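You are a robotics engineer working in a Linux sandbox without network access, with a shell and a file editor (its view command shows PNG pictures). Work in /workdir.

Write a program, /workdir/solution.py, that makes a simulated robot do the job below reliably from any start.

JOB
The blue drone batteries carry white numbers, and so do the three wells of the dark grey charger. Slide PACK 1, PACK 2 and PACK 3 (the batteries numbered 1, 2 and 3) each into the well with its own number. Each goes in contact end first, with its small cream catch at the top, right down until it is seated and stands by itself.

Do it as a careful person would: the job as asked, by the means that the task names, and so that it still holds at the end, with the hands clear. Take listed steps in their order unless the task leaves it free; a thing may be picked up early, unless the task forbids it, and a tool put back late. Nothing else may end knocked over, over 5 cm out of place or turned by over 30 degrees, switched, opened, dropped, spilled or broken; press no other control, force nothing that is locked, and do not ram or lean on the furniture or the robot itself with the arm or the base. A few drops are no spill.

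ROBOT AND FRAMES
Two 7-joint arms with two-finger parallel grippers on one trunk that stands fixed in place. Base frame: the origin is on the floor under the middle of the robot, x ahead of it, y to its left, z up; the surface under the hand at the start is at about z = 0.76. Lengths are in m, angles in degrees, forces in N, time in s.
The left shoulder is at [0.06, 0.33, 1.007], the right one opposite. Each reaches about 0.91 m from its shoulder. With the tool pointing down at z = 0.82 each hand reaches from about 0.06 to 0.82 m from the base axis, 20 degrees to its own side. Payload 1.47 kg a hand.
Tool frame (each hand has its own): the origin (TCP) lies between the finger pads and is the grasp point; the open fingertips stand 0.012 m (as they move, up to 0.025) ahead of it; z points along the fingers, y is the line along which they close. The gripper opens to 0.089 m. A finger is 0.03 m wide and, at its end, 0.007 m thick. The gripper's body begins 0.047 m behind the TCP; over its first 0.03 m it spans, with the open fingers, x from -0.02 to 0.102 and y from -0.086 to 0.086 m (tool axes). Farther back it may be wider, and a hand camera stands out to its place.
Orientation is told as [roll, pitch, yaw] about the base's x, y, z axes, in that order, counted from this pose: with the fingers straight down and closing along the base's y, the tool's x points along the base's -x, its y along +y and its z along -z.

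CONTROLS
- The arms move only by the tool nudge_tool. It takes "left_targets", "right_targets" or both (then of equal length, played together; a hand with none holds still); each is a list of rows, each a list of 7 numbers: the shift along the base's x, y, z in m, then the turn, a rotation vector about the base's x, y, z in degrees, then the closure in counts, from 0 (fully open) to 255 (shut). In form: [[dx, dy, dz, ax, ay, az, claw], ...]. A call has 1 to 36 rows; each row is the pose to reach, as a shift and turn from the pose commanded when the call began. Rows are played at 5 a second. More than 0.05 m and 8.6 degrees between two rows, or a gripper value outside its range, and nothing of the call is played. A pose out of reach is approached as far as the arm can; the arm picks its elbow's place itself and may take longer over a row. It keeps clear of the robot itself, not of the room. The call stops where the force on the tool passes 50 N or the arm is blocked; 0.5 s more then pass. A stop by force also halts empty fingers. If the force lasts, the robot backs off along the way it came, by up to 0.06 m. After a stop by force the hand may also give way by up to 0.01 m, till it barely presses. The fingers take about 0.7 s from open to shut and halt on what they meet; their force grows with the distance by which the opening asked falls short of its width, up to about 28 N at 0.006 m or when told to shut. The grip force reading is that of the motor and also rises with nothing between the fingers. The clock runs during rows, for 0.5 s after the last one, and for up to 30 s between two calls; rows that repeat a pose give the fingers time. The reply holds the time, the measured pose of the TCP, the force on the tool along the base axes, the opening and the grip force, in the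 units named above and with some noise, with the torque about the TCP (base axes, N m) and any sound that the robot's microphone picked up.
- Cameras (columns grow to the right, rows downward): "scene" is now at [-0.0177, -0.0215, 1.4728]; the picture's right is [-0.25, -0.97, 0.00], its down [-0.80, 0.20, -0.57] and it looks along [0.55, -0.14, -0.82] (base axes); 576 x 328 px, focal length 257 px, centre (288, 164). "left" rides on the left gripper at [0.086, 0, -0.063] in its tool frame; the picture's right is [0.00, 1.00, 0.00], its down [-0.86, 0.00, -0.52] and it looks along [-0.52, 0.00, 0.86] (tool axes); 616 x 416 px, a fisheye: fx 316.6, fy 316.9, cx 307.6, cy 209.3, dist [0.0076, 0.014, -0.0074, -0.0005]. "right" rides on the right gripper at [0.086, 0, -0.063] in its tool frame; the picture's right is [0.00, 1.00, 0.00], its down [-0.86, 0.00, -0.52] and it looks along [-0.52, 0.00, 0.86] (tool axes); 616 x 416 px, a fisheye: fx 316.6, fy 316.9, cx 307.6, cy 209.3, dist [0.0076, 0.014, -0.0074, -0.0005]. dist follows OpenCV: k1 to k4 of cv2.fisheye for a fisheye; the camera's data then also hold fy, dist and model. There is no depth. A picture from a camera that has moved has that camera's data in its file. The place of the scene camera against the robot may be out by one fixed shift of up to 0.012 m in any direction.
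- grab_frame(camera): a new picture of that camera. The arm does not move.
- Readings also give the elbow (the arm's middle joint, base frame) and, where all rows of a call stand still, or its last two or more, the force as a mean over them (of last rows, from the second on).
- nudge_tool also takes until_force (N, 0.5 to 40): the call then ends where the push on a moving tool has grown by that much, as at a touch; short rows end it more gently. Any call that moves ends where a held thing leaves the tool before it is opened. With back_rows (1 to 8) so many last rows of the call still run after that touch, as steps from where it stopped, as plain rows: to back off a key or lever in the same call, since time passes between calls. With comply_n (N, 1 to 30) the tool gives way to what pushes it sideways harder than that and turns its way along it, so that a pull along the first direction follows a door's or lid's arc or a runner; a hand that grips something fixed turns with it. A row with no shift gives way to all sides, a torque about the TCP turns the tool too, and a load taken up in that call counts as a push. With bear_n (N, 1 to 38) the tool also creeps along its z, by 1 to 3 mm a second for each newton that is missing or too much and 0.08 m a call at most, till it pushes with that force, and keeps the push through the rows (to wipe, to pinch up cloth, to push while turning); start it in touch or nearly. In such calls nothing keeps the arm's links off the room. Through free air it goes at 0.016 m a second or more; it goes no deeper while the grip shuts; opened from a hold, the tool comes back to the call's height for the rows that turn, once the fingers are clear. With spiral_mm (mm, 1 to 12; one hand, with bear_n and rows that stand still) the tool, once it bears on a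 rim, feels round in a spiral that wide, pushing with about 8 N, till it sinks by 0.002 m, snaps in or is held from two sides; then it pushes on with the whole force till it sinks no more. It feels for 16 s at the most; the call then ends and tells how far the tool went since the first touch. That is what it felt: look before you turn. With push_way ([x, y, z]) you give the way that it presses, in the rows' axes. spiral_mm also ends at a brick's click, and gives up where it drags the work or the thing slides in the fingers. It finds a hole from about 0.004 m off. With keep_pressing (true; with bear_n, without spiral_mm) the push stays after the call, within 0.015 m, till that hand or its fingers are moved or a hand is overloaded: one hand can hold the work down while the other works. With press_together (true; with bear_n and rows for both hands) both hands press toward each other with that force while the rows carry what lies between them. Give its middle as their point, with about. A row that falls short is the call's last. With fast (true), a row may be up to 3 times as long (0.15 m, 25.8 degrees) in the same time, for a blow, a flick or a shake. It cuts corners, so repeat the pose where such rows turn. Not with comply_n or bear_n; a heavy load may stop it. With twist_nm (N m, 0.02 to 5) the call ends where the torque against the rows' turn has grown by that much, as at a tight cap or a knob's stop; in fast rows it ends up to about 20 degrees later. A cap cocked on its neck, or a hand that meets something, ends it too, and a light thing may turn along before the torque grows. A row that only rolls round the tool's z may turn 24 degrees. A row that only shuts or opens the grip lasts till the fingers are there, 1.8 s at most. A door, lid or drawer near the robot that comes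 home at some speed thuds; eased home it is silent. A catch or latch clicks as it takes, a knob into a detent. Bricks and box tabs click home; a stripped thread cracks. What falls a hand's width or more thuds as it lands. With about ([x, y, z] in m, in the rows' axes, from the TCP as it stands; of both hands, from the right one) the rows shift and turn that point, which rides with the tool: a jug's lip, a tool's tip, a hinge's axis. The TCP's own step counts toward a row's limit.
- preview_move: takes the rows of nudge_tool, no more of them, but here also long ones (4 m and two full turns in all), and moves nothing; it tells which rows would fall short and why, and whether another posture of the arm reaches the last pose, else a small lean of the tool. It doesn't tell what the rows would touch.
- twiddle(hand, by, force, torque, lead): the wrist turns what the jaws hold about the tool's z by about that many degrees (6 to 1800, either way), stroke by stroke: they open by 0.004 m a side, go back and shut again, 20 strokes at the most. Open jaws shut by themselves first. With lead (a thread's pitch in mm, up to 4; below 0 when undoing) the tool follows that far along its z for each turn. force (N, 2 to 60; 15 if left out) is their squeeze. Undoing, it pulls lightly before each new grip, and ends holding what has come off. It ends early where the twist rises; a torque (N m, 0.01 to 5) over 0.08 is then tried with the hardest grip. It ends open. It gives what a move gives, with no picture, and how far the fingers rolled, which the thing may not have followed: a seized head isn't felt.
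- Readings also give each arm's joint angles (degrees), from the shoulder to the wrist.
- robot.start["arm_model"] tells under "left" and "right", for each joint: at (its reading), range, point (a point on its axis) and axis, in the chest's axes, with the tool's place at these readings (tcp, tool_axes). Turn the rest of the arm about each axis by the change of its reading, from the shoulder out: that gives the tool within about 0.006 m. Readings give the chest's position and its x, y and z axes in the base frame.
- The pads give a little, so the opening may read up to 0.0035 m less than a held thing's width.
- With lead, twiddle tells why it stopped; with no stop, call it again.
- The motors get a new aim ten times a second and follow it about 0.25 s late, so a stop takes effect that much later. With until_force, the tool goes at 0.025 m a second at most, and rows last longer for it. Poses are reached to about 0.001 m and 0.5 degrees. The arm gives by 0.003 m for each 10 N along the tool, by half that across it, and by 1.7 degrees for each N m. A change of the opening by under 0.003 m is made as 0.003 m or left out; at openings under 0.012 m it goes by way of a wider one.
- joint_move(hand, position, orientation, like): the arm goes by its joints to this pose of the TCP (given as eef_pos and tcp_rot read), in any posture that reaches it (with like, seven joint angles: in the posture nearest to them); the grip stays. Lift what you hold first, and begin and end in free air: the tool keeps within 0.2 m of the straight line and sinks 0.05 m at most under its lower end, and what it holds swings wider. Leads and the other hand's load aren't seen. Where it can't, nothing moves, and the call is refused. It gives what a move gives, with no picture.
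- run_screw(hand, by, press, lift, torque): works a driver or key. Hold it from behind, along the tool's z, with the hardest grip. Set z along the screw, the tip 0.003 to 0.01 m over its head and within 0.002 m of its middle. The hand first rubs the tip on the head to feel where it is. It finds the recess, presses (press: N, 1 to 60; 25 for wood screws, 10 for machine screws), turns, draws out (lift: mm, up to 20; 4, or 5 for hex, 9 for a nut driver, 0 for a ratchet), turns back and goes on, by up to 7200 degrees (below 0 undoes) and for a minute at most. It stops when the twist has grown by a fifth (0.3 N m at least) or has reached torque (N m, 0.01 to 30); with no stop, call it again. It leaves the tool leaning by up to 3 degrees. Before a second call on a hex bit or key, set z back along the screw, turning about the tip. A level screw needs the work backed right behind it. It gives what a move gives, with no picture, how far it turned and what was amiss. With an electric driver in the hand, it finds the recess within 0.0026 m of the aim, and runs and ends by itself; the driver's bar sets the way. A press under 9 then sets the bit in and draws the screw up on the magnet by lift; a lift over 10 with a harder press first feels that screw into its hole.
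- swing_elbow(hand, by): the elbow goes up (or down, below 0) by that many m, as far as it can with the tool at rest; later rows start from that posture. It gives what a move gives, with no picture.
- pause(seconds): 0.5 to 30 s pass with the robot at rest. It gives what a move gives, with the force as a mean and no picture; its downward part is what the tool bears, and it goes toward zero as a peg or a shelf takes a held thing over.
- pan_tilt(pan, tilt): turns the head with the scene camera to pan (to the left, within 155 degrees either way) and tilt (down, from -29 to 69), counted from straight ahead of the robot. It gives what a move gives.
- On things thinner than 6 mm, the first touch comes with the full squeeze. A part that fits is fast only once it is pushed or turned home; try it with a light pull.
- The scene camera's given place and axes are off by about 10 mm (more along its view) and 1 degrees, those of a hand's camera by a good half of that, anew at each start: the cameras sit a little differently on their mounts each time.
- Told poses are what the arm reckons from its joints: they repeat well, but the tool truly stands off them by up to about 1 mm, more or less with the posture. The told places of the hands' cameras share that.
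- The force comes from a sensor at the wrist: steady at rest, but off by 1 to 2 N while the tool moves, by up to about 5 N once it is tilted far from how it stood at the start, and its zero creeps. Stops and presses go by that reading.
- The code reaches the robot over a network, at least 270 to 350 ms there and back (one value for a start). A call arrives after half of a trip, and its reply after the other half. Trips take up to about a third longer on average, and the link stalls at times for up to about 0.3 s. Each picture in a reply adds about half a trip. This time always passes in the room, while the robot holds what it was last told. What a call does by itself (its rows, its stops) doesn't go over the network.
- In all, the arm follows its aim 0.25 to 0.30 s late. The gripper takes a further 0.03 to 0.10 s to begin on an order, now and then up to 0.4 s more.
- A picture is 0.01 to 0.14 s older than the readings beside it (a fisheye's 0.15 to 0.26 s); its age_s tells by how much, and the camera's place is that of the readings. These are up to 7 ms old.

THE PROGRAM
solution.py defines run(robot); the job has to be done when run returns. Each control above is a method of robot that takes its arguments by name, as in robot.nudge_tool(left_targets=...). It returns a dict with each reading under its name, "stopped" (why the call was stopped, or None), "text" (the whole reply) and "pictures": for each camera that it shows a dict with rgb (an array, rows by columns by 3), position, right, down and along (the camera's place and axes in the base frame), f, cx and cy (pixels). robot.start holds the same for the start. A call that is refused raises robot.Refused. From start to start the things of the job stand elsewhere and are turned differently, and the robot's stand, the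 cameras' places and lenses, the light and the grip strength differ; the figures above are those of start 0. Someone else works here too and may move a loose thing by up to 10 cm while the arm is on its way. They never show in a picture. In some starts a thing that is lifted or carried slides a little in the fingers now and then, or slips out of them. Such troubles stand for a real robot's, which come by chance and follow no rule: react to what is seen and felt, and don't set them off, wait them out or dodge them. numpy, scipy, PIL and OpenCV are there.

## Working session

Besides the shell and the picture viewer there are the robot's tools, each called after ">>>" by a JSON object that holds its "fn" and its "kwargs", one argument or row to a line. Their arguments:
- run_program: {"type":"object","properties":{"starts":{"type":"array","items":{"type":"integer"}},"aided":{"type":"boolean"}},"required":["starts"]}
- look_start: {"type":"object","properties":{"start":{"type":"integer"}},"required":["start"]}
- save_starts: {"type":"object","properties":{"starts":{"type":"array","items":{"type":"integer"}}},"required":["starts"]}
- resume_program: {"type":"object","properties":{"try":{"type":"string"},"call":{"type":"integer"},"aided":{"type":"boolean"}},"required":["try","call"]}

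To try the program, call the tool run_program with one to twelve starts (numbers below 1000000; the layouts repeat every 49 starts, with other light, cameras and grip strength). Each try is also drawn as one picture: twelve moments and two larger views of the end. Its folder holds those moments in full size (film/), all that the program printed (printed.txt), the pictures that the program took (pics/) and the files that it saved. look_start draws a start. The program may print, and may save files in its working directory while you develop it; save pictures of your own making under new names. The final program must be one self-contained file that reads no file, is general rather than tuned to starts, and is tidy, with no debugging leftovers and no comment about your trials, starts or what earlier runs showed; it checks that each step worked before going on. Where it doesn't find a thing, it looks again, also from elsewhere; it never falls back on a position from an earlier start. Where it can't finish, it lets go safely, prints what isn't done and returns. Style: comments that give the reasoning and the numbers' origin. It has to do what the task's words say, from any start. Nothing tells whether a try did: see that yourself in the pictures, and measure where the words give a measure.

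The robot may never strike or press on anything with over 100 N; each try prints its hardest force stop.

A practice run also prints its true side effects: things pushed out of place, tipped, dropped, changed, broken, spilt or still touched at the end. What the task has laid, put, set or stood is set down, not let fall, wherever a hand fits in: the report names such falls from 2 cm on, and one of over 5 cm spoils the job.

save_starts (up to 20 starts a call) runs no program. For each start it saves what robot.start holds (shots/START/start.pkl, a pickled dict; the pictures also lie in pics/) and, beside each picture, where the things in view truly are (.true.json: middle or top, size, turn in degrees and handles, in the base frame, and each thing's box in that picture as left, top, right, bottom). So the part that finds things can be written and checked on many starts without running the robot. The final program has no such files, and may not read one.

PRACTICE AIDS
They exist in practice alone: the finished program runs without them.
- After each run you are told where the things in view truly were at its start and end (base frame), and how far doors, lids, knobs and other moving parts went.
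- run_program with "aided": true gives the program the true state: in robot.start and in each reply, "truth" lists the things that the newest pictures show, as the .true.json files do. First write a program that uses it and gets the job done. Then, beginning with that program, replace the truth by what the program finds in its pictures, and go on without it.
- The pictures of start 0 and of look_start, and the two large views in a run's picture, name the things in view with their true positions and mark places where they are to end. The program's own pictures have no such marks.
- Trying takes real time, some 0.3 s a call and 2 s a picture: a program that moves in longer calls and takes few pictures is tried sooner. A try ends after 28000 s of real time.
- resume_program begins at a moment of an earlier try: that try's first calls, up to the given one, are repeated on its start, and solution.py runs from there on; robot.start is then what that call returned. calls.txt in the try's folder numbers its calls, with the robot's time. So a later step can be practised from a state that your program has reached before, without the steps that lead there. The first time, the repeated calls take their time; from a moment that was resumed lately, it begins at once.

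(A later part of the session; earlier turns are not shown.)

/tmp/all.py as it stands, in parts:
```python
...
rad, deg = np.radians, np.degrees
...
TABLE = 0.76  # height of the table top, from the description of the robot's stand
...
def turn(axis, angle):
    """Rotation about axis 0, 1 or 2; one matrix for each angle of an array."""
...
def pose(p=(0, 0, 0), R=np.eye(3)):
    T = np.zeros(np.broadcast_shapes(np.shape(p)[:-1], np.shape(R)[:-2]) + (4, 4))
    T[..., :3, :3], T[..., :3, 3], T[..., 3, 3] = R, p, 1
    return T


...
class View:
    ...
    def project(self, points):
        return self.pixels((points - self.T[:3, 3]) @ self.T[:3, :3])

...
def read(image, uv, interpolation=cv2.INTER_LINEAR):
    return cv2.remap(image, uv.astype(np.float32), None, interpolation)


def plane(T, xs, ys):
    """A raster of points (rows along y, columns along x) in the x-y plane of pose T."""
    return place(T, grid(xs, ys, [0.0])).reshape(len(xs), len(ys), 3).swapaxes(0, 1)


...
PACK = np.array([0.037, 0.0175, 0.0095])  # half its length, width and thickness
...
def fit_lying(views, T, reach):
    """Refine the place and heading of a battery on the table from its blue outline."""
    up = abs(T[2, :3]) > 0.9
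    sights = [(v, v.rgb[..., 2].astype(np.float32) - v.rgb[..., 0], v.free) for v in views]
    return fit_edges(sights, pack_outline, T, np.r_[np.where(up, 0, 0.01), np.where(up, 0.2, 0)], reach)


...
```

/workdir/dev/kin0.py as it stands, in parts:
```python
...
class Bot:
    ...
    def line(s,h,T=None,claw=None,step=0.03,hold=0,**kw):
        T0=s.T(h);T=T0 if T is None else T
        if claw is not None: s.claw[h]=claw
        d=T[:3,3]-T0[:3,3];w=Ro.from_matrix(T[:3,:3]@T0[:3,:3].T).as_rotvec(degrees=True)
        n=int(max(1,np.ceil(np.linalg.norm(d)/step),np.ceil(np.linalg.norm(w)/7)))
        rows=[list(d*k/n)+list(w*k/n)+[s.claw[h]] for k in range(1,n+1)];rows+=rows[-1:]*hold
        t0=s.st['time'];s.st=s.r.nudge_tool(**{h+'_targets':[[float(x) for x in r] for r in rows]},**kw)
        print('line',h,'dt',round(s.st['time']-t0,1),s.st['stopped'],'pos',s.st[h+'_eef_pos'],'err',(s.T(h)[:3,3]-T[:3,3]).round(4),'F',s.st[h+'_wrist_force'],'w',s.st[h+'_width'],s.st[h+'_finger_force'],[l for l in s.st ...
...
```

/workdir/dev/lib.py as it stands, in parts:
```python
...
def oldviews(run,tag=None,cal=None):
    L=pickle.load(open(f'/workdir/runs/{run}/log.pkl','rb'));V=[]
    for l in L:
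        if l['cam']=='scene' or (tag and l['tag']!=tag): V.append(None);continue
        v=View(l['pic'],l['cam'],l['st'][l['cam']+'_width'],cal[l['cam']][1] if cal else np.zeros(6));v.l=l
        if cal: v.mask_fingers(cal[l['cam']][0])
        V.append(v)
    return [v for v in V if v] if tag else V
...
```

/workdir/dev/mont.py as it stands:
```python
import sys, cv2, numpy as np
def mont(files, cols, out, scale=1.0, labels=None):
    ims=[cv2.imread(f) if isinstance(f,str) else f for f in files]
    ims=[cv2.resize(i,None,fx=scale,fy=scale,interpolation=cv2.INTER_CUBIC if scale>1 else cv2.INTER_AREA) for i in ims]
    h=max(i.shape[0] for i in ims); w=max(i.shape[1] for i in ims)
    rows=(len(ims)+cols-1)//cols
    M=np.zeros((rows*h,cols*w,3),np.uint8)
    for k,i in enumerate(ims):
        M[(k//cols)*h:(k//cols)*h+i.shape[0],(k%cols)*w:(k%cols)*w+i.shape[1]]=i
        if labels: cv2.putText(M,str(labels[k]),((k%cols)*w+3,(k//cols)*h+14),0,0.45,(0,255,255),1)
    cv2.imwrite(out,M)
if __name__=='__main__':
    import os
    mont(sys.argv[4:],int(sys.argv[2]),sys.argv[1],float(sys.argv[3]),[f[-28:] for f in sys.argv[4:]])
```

View /workdir/start0/pics/000_scene.png

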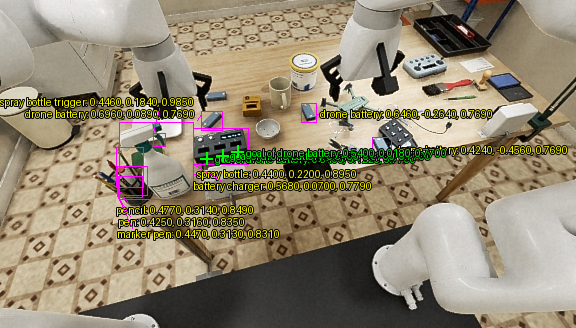

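```bash
cd /workdir; cat > /tmp/a1.py <<'E'
exec(open('/workdir/dev/lib.py').read())
C=pickle.load(open('/tmp/C.pkl','rb'))
for r in ('006_start0','007_start0','008_start0','009_start0','010_start16'):
    L=pickle.load(open(f'runs/{r}/log.pkl','rb'));print(r,[(i,l['cam'][0],l['tag']) for i,l in enumerate(L) if l['tag']!='survey'])
V=oldviews('010_start16','close',C['010_start16'][0])
A=oldviews('006_start0',None,C['006_start0'][0])
mont([V[i].rgb[...,::-1] for i in (0,3,6)]+[A[i].rgb[...,::-1] for i in (19,21,23,25,27,28) if i<len(A) and A[i] is not None],3,'v/a.png',0.8)
E
python /tmp/a1.py; cat /tmp/t12.py | head -50; cat /tmp/t13.py | head -40
```

```text
006_start0 [(16, 'r', 'side'), (17, 'r', 'front'), (18, 'r', 'front0'), (19, 'l', 'own0'), (20, 'r', 'front60'), (21, 'l', 'own60'), (22, 'r', 'front110'), (23, 'l', 'own110'), (24, 'r', 'front150'), (25, 'l', 'own150'), (26, 'r', 'front200'), (27, 'l', 'own200'), (28, 'r', 'front255'), (29, 'l', 'own255'), (30, 'r', 'side150')]
exec(open('/workdir/dev/lib.py').read())
for s in (0,1,5,10):
    d=pickle.load(open(f'shots/{s}/start.pkl','rb'))
    for h in('left','right'):
        a=Arm(h);a.take_readings(d);T=a.tool(a.q);t=time.time();Q=a.postures(T);t1=time.time();q,ok=a.follow(Q,raised(T,-.06));t2=time.time()
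        S=a.spheres(Q,hand_spheres(.08));g=a.own_gap(S);t3=time.time()
        print(offset(T,a.T),len(Q),abs(a.tool(Q)-T).max().round(8),deg(abs(Q-a.q).max(1).min()).round(),ok.sum(),a.own_gap(a.spheres(a.q,a.shape())).round(3),(g>.01).sum(),round(t1-t,4),round(t2-t1,4),round(t3-t2,4))
exec(open('/workdir/dev/lib.py').read())
from vis0 import hcol
C=pickle.load(open('/tmp/C.pkl','rb'))
A=oldviews('010_start16',None,C['010_start16'][0]);out=[]
for k,c,yaw in((16,[.4264,-.4558],178),(19,[.4258,-.4558],178),(22,[.7013,.0862],-124)):
    D=[Depth(A[k],A[k+j],0.09) for j in(1,2)];T=pose([*c,TABLE+PACK[2]],turn(2,rad(yaw)))
    def top(P):
        L=place(inv(T),P);ij=np.rint(L[:,[1,0]]/0.0005).astype(int)+[130,260];ok=((ij>=0)&(ij<[260,420])).all(1);H=np.full((260,420),-1.);np.maximum.at(H,tuple(ij[ok].T),P[ok,2]-TABLE);H=ndimage.maximum_filter(H,2);H[H<-.5]=np.nan
        im=hcol(H,-.004,.036);cv2.rectangle(im,(260-74,130-35),(260+74,130+35),(255,255,255));return cv2.resize(im,None,fx=1.4,fy=1.4,interpolation=cv2.INTER_NEAREST)
    for d in D:
        out.append(top(d.points));z=d.points[:,2];m=(abs(z-TABLE)<.005)&(norm(d.points[:,:2]-c,axis=1)<.1);print(k,np.median(z[m]),z[m].std())
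    out.append(top(np.concatenate([d.points[e.beyond(d.points,1)<0.001] for d,e in(D,D[::-1])])))
mont(out,3,'v/a.png')Traceback (most recent call last):
  File "/tmp/a1.py", line 4, in <module>
    L=pickle.load(open(f'runs/{r}/log.pkl','rb'));print(r,[(i,l['cam'][0],l['tag']) for i,l in enumerate(L) if l['tag']!='survey'])
                  ~~~~^^^^^^^^^^^^^^^^^^^^^^^^^^
FileNotFoundError: [Errno 2] No such file or directory: 'runs/007_start0/log.pkl'
```

View /workdir/v/a.png

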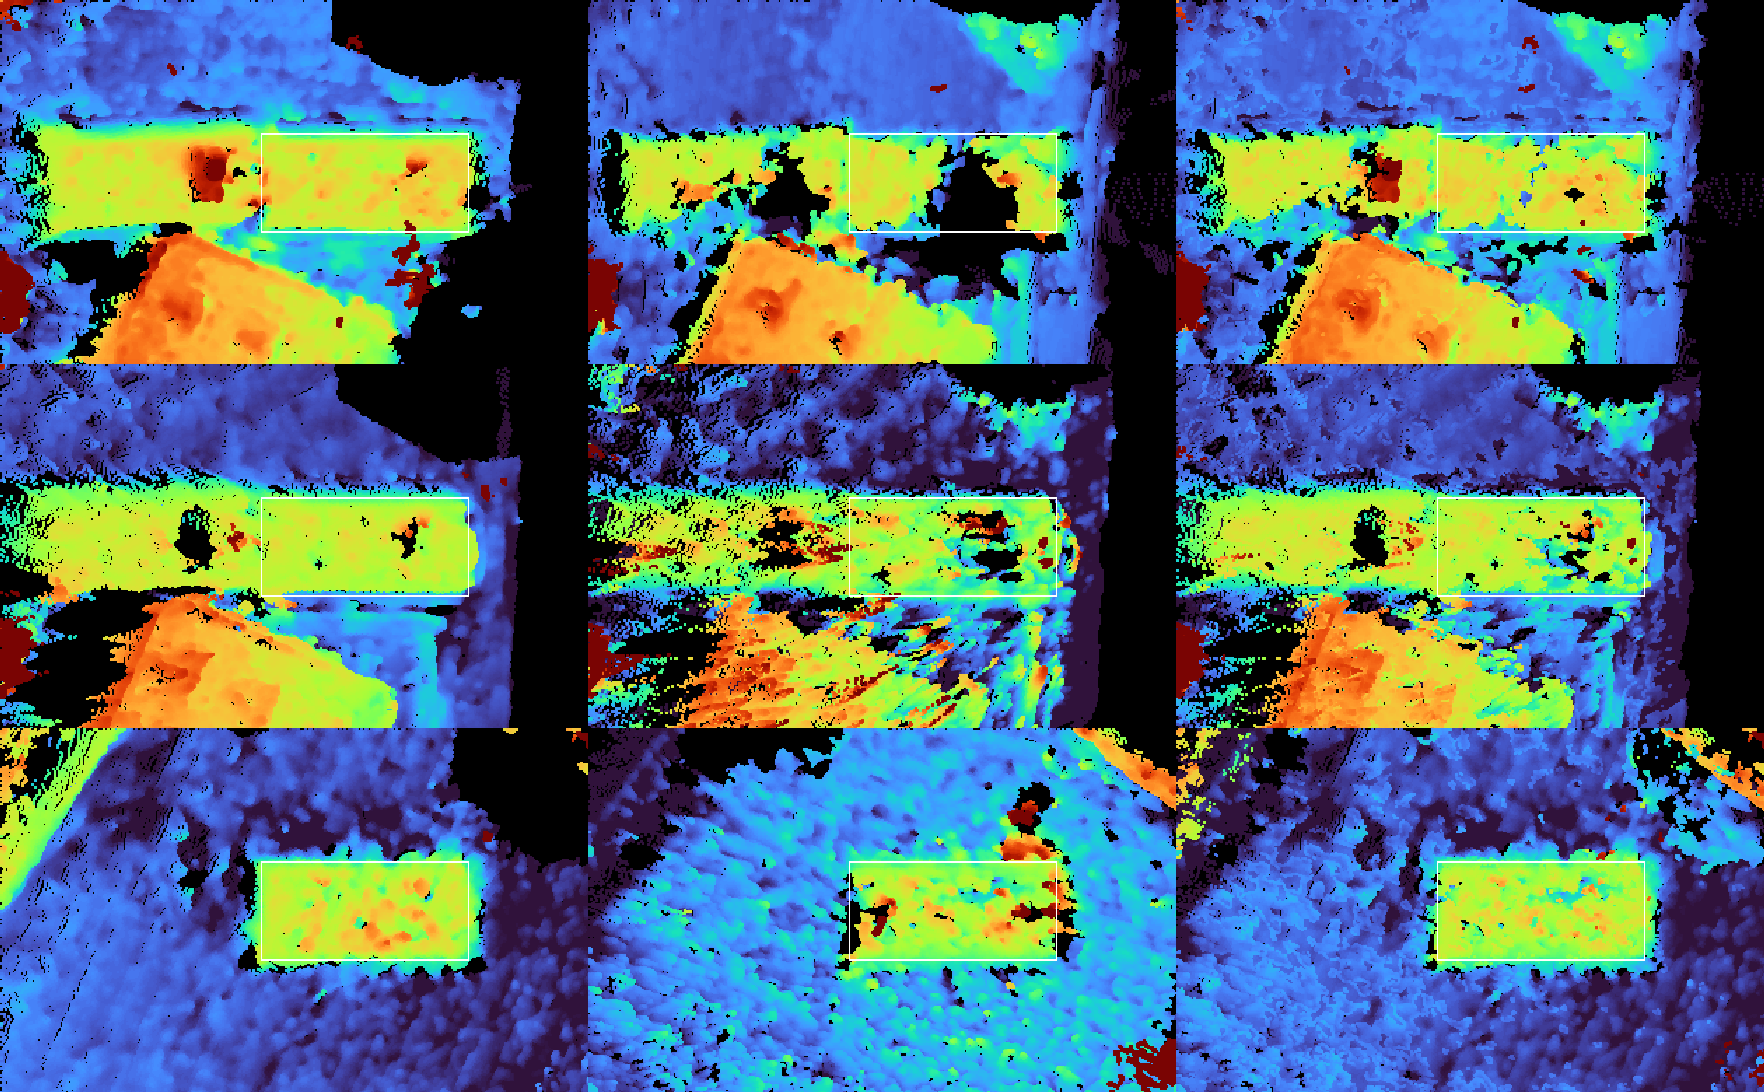

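```bash
cd /workdir; cat > /tmp/a1.py <<'E'
exec(open('/workdir/dev/lib.py').read())
C=pickle.load(open('/tmp/C.pkl','rb'))
import os
for r in ('008_start0','009_start0','010_start16'):
    if not os.path.exists(f'runs/{r}/log.pkl'): continue
    L=pickle.load(open(f'runs/{r}/log.pkl','rb'));print(r,[(i,l['cam'][0],l['tag']) for i,l in enumerate(L) if l['tag']!='survey'])
V=oldviews('010_start16','close',C['010_start16'][0])
A=[v for v in oldviews('008_start0',None,C['006_start0'][0])+oldviews('009_start0',None,C['006_start0'][0]) if v is not None]
mont([V[i].rgb[...,::-1] for i in (0,3,6)]+[a.rgb[...,::-1] for a in A],4,'v/a.png',0.7,labels=['c']*3+[a.hand[0]+a.l['tag'] for a in A])
E
python /tmp/a1.py
```

```text
008_start0 [(0, 'l', 'ho'), (1, 'r', 'ho'), (2, 'r', 'ho'), (3, 'r', 'ho'), (4, 's', 'ho'), (5, 'r', 'held2'), (6, 'l', 'held2'), (7, 'r', 'ins'), (8, 'r', 'ins'), (9, 'r', 'ins'), (10, 'r', 'ins'), (11, 'r', 'ins')]
009_start0 [(0, 'r', 'after'), (1, 'l', 'front'), (2, 'l', 'front'), (3, 'l', 'front'), (4, 'l', 'front'), (5, 's', 's')]
010_start16 [(16, 'r', 'close'), (17, 'r', 'close'), (18, 'r', 'close'), (19, 'r', 'close'), (20, 'r', 'close'), (21, 'r', 'close'), (22, 'l', 'close'), (23, 'l', 'close'), (24, 'l', 'close')]
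```

View /workdir/v/a.png

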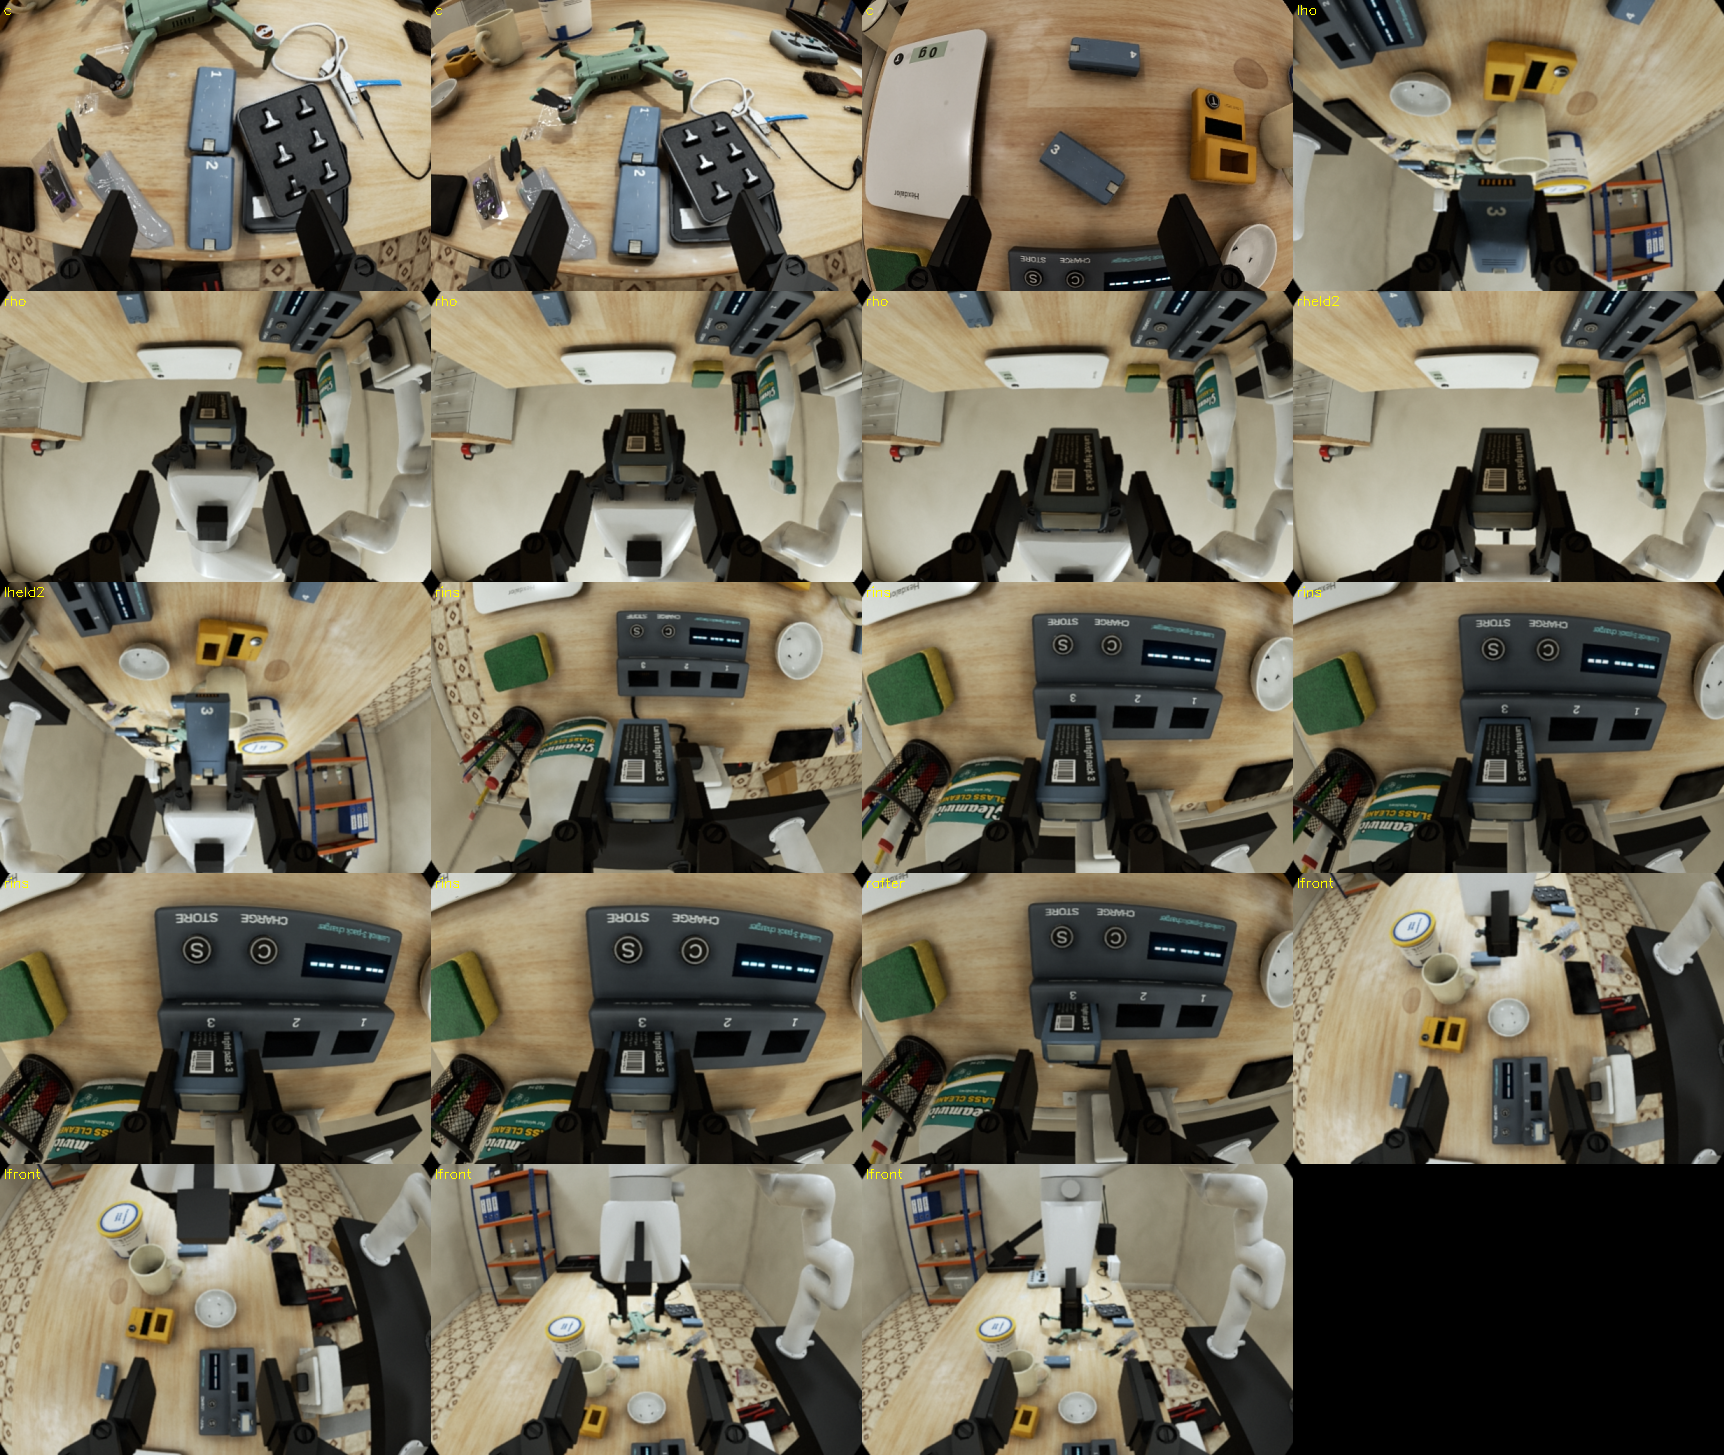

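```bash
cd /workdir; df -h . | tail -1; ls runs/010_start16/pics | head -6; head -5 runs/010_start16/calls.txt | cut -c1-200; cat > /tmp/a2.py <<'E'
exec(open('/workdir/dev/lib.py').read())
C=pickle.load(open('/tmp/C.pkl','rb'))
V=oldviews('010_start16',None,C['010_start16'][0])
fs=sorted(glob.glob('runs/010_start16/pics/*.png'));print(len(fs),len(V),fs[:5])
for f in fs[:6]:
    im=cv2.imread(f)[...,::-1]
    if im.shape==V[0].rgb.shape: print(f,abs(im.astype(int)-V[0].rgb).max())
out=[]
for k,c,yaw in((16,[.4264,-.4558],178),(16,[.504,-.458],174),(19,[.4258,-.4558],178),(22,[.7013,.0862],-124)):
    T=pose([*c,TABLE+PACK[2]],turn(2,rad(yaw)));T,s=fit_lying(V[k:k+3],T,6)
    im=np.mean([read(v.rgb,v.project(plane(T@pose(PACK*Z),np.arange(-.045,.045,.0001),np.arange(.024,-.024,-.0001))),cv2.INTER_CUBIC) for v in V[k:k+3]],0).astype(np.uint8)[...,::-1].copy()
    for x in range(-40,41,10): cv2.line(im,(450+x*10,0),(450+x*10,15),(0,0,255))
    for y in range(-20,21,5): cv2.line(im,(885,240+y*10),(900,240+y*10),(0,0,255))
    out.append(im)
mont(out,2,'v/a.png')
E
python /tmp/a2.py
```

```text
/dev/vda        252G  1.8G   80G   3% /
000_left.json
000_left.png
000_right.json
000_right.png
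000_scene.json
000_scene.png
1 1.4 s nudge_tool
2 4.6 s joint_move
3 4.9 s grab_frame
4 6.4 s nudge_tool
5 6.8 s grab_frame
28 25 ['runs/010_start16/pics/000_left.png', 'runs/010_start16/pics/000_right.png', 'runs/010_start16/pics/000_scene.png', 'runs/010_start16/pics/003_left.png', 'runs/010_start16/pics/006_left.png']
runs/010_start16/pics/000_left.png 224
runs/010_start16/pics/000_right.png 245
runs/010_start16/pics/003_left.png 0
runs/010_start16/pics/006_left.png 226
runs/010_start16/pics/008_left.png 246
```

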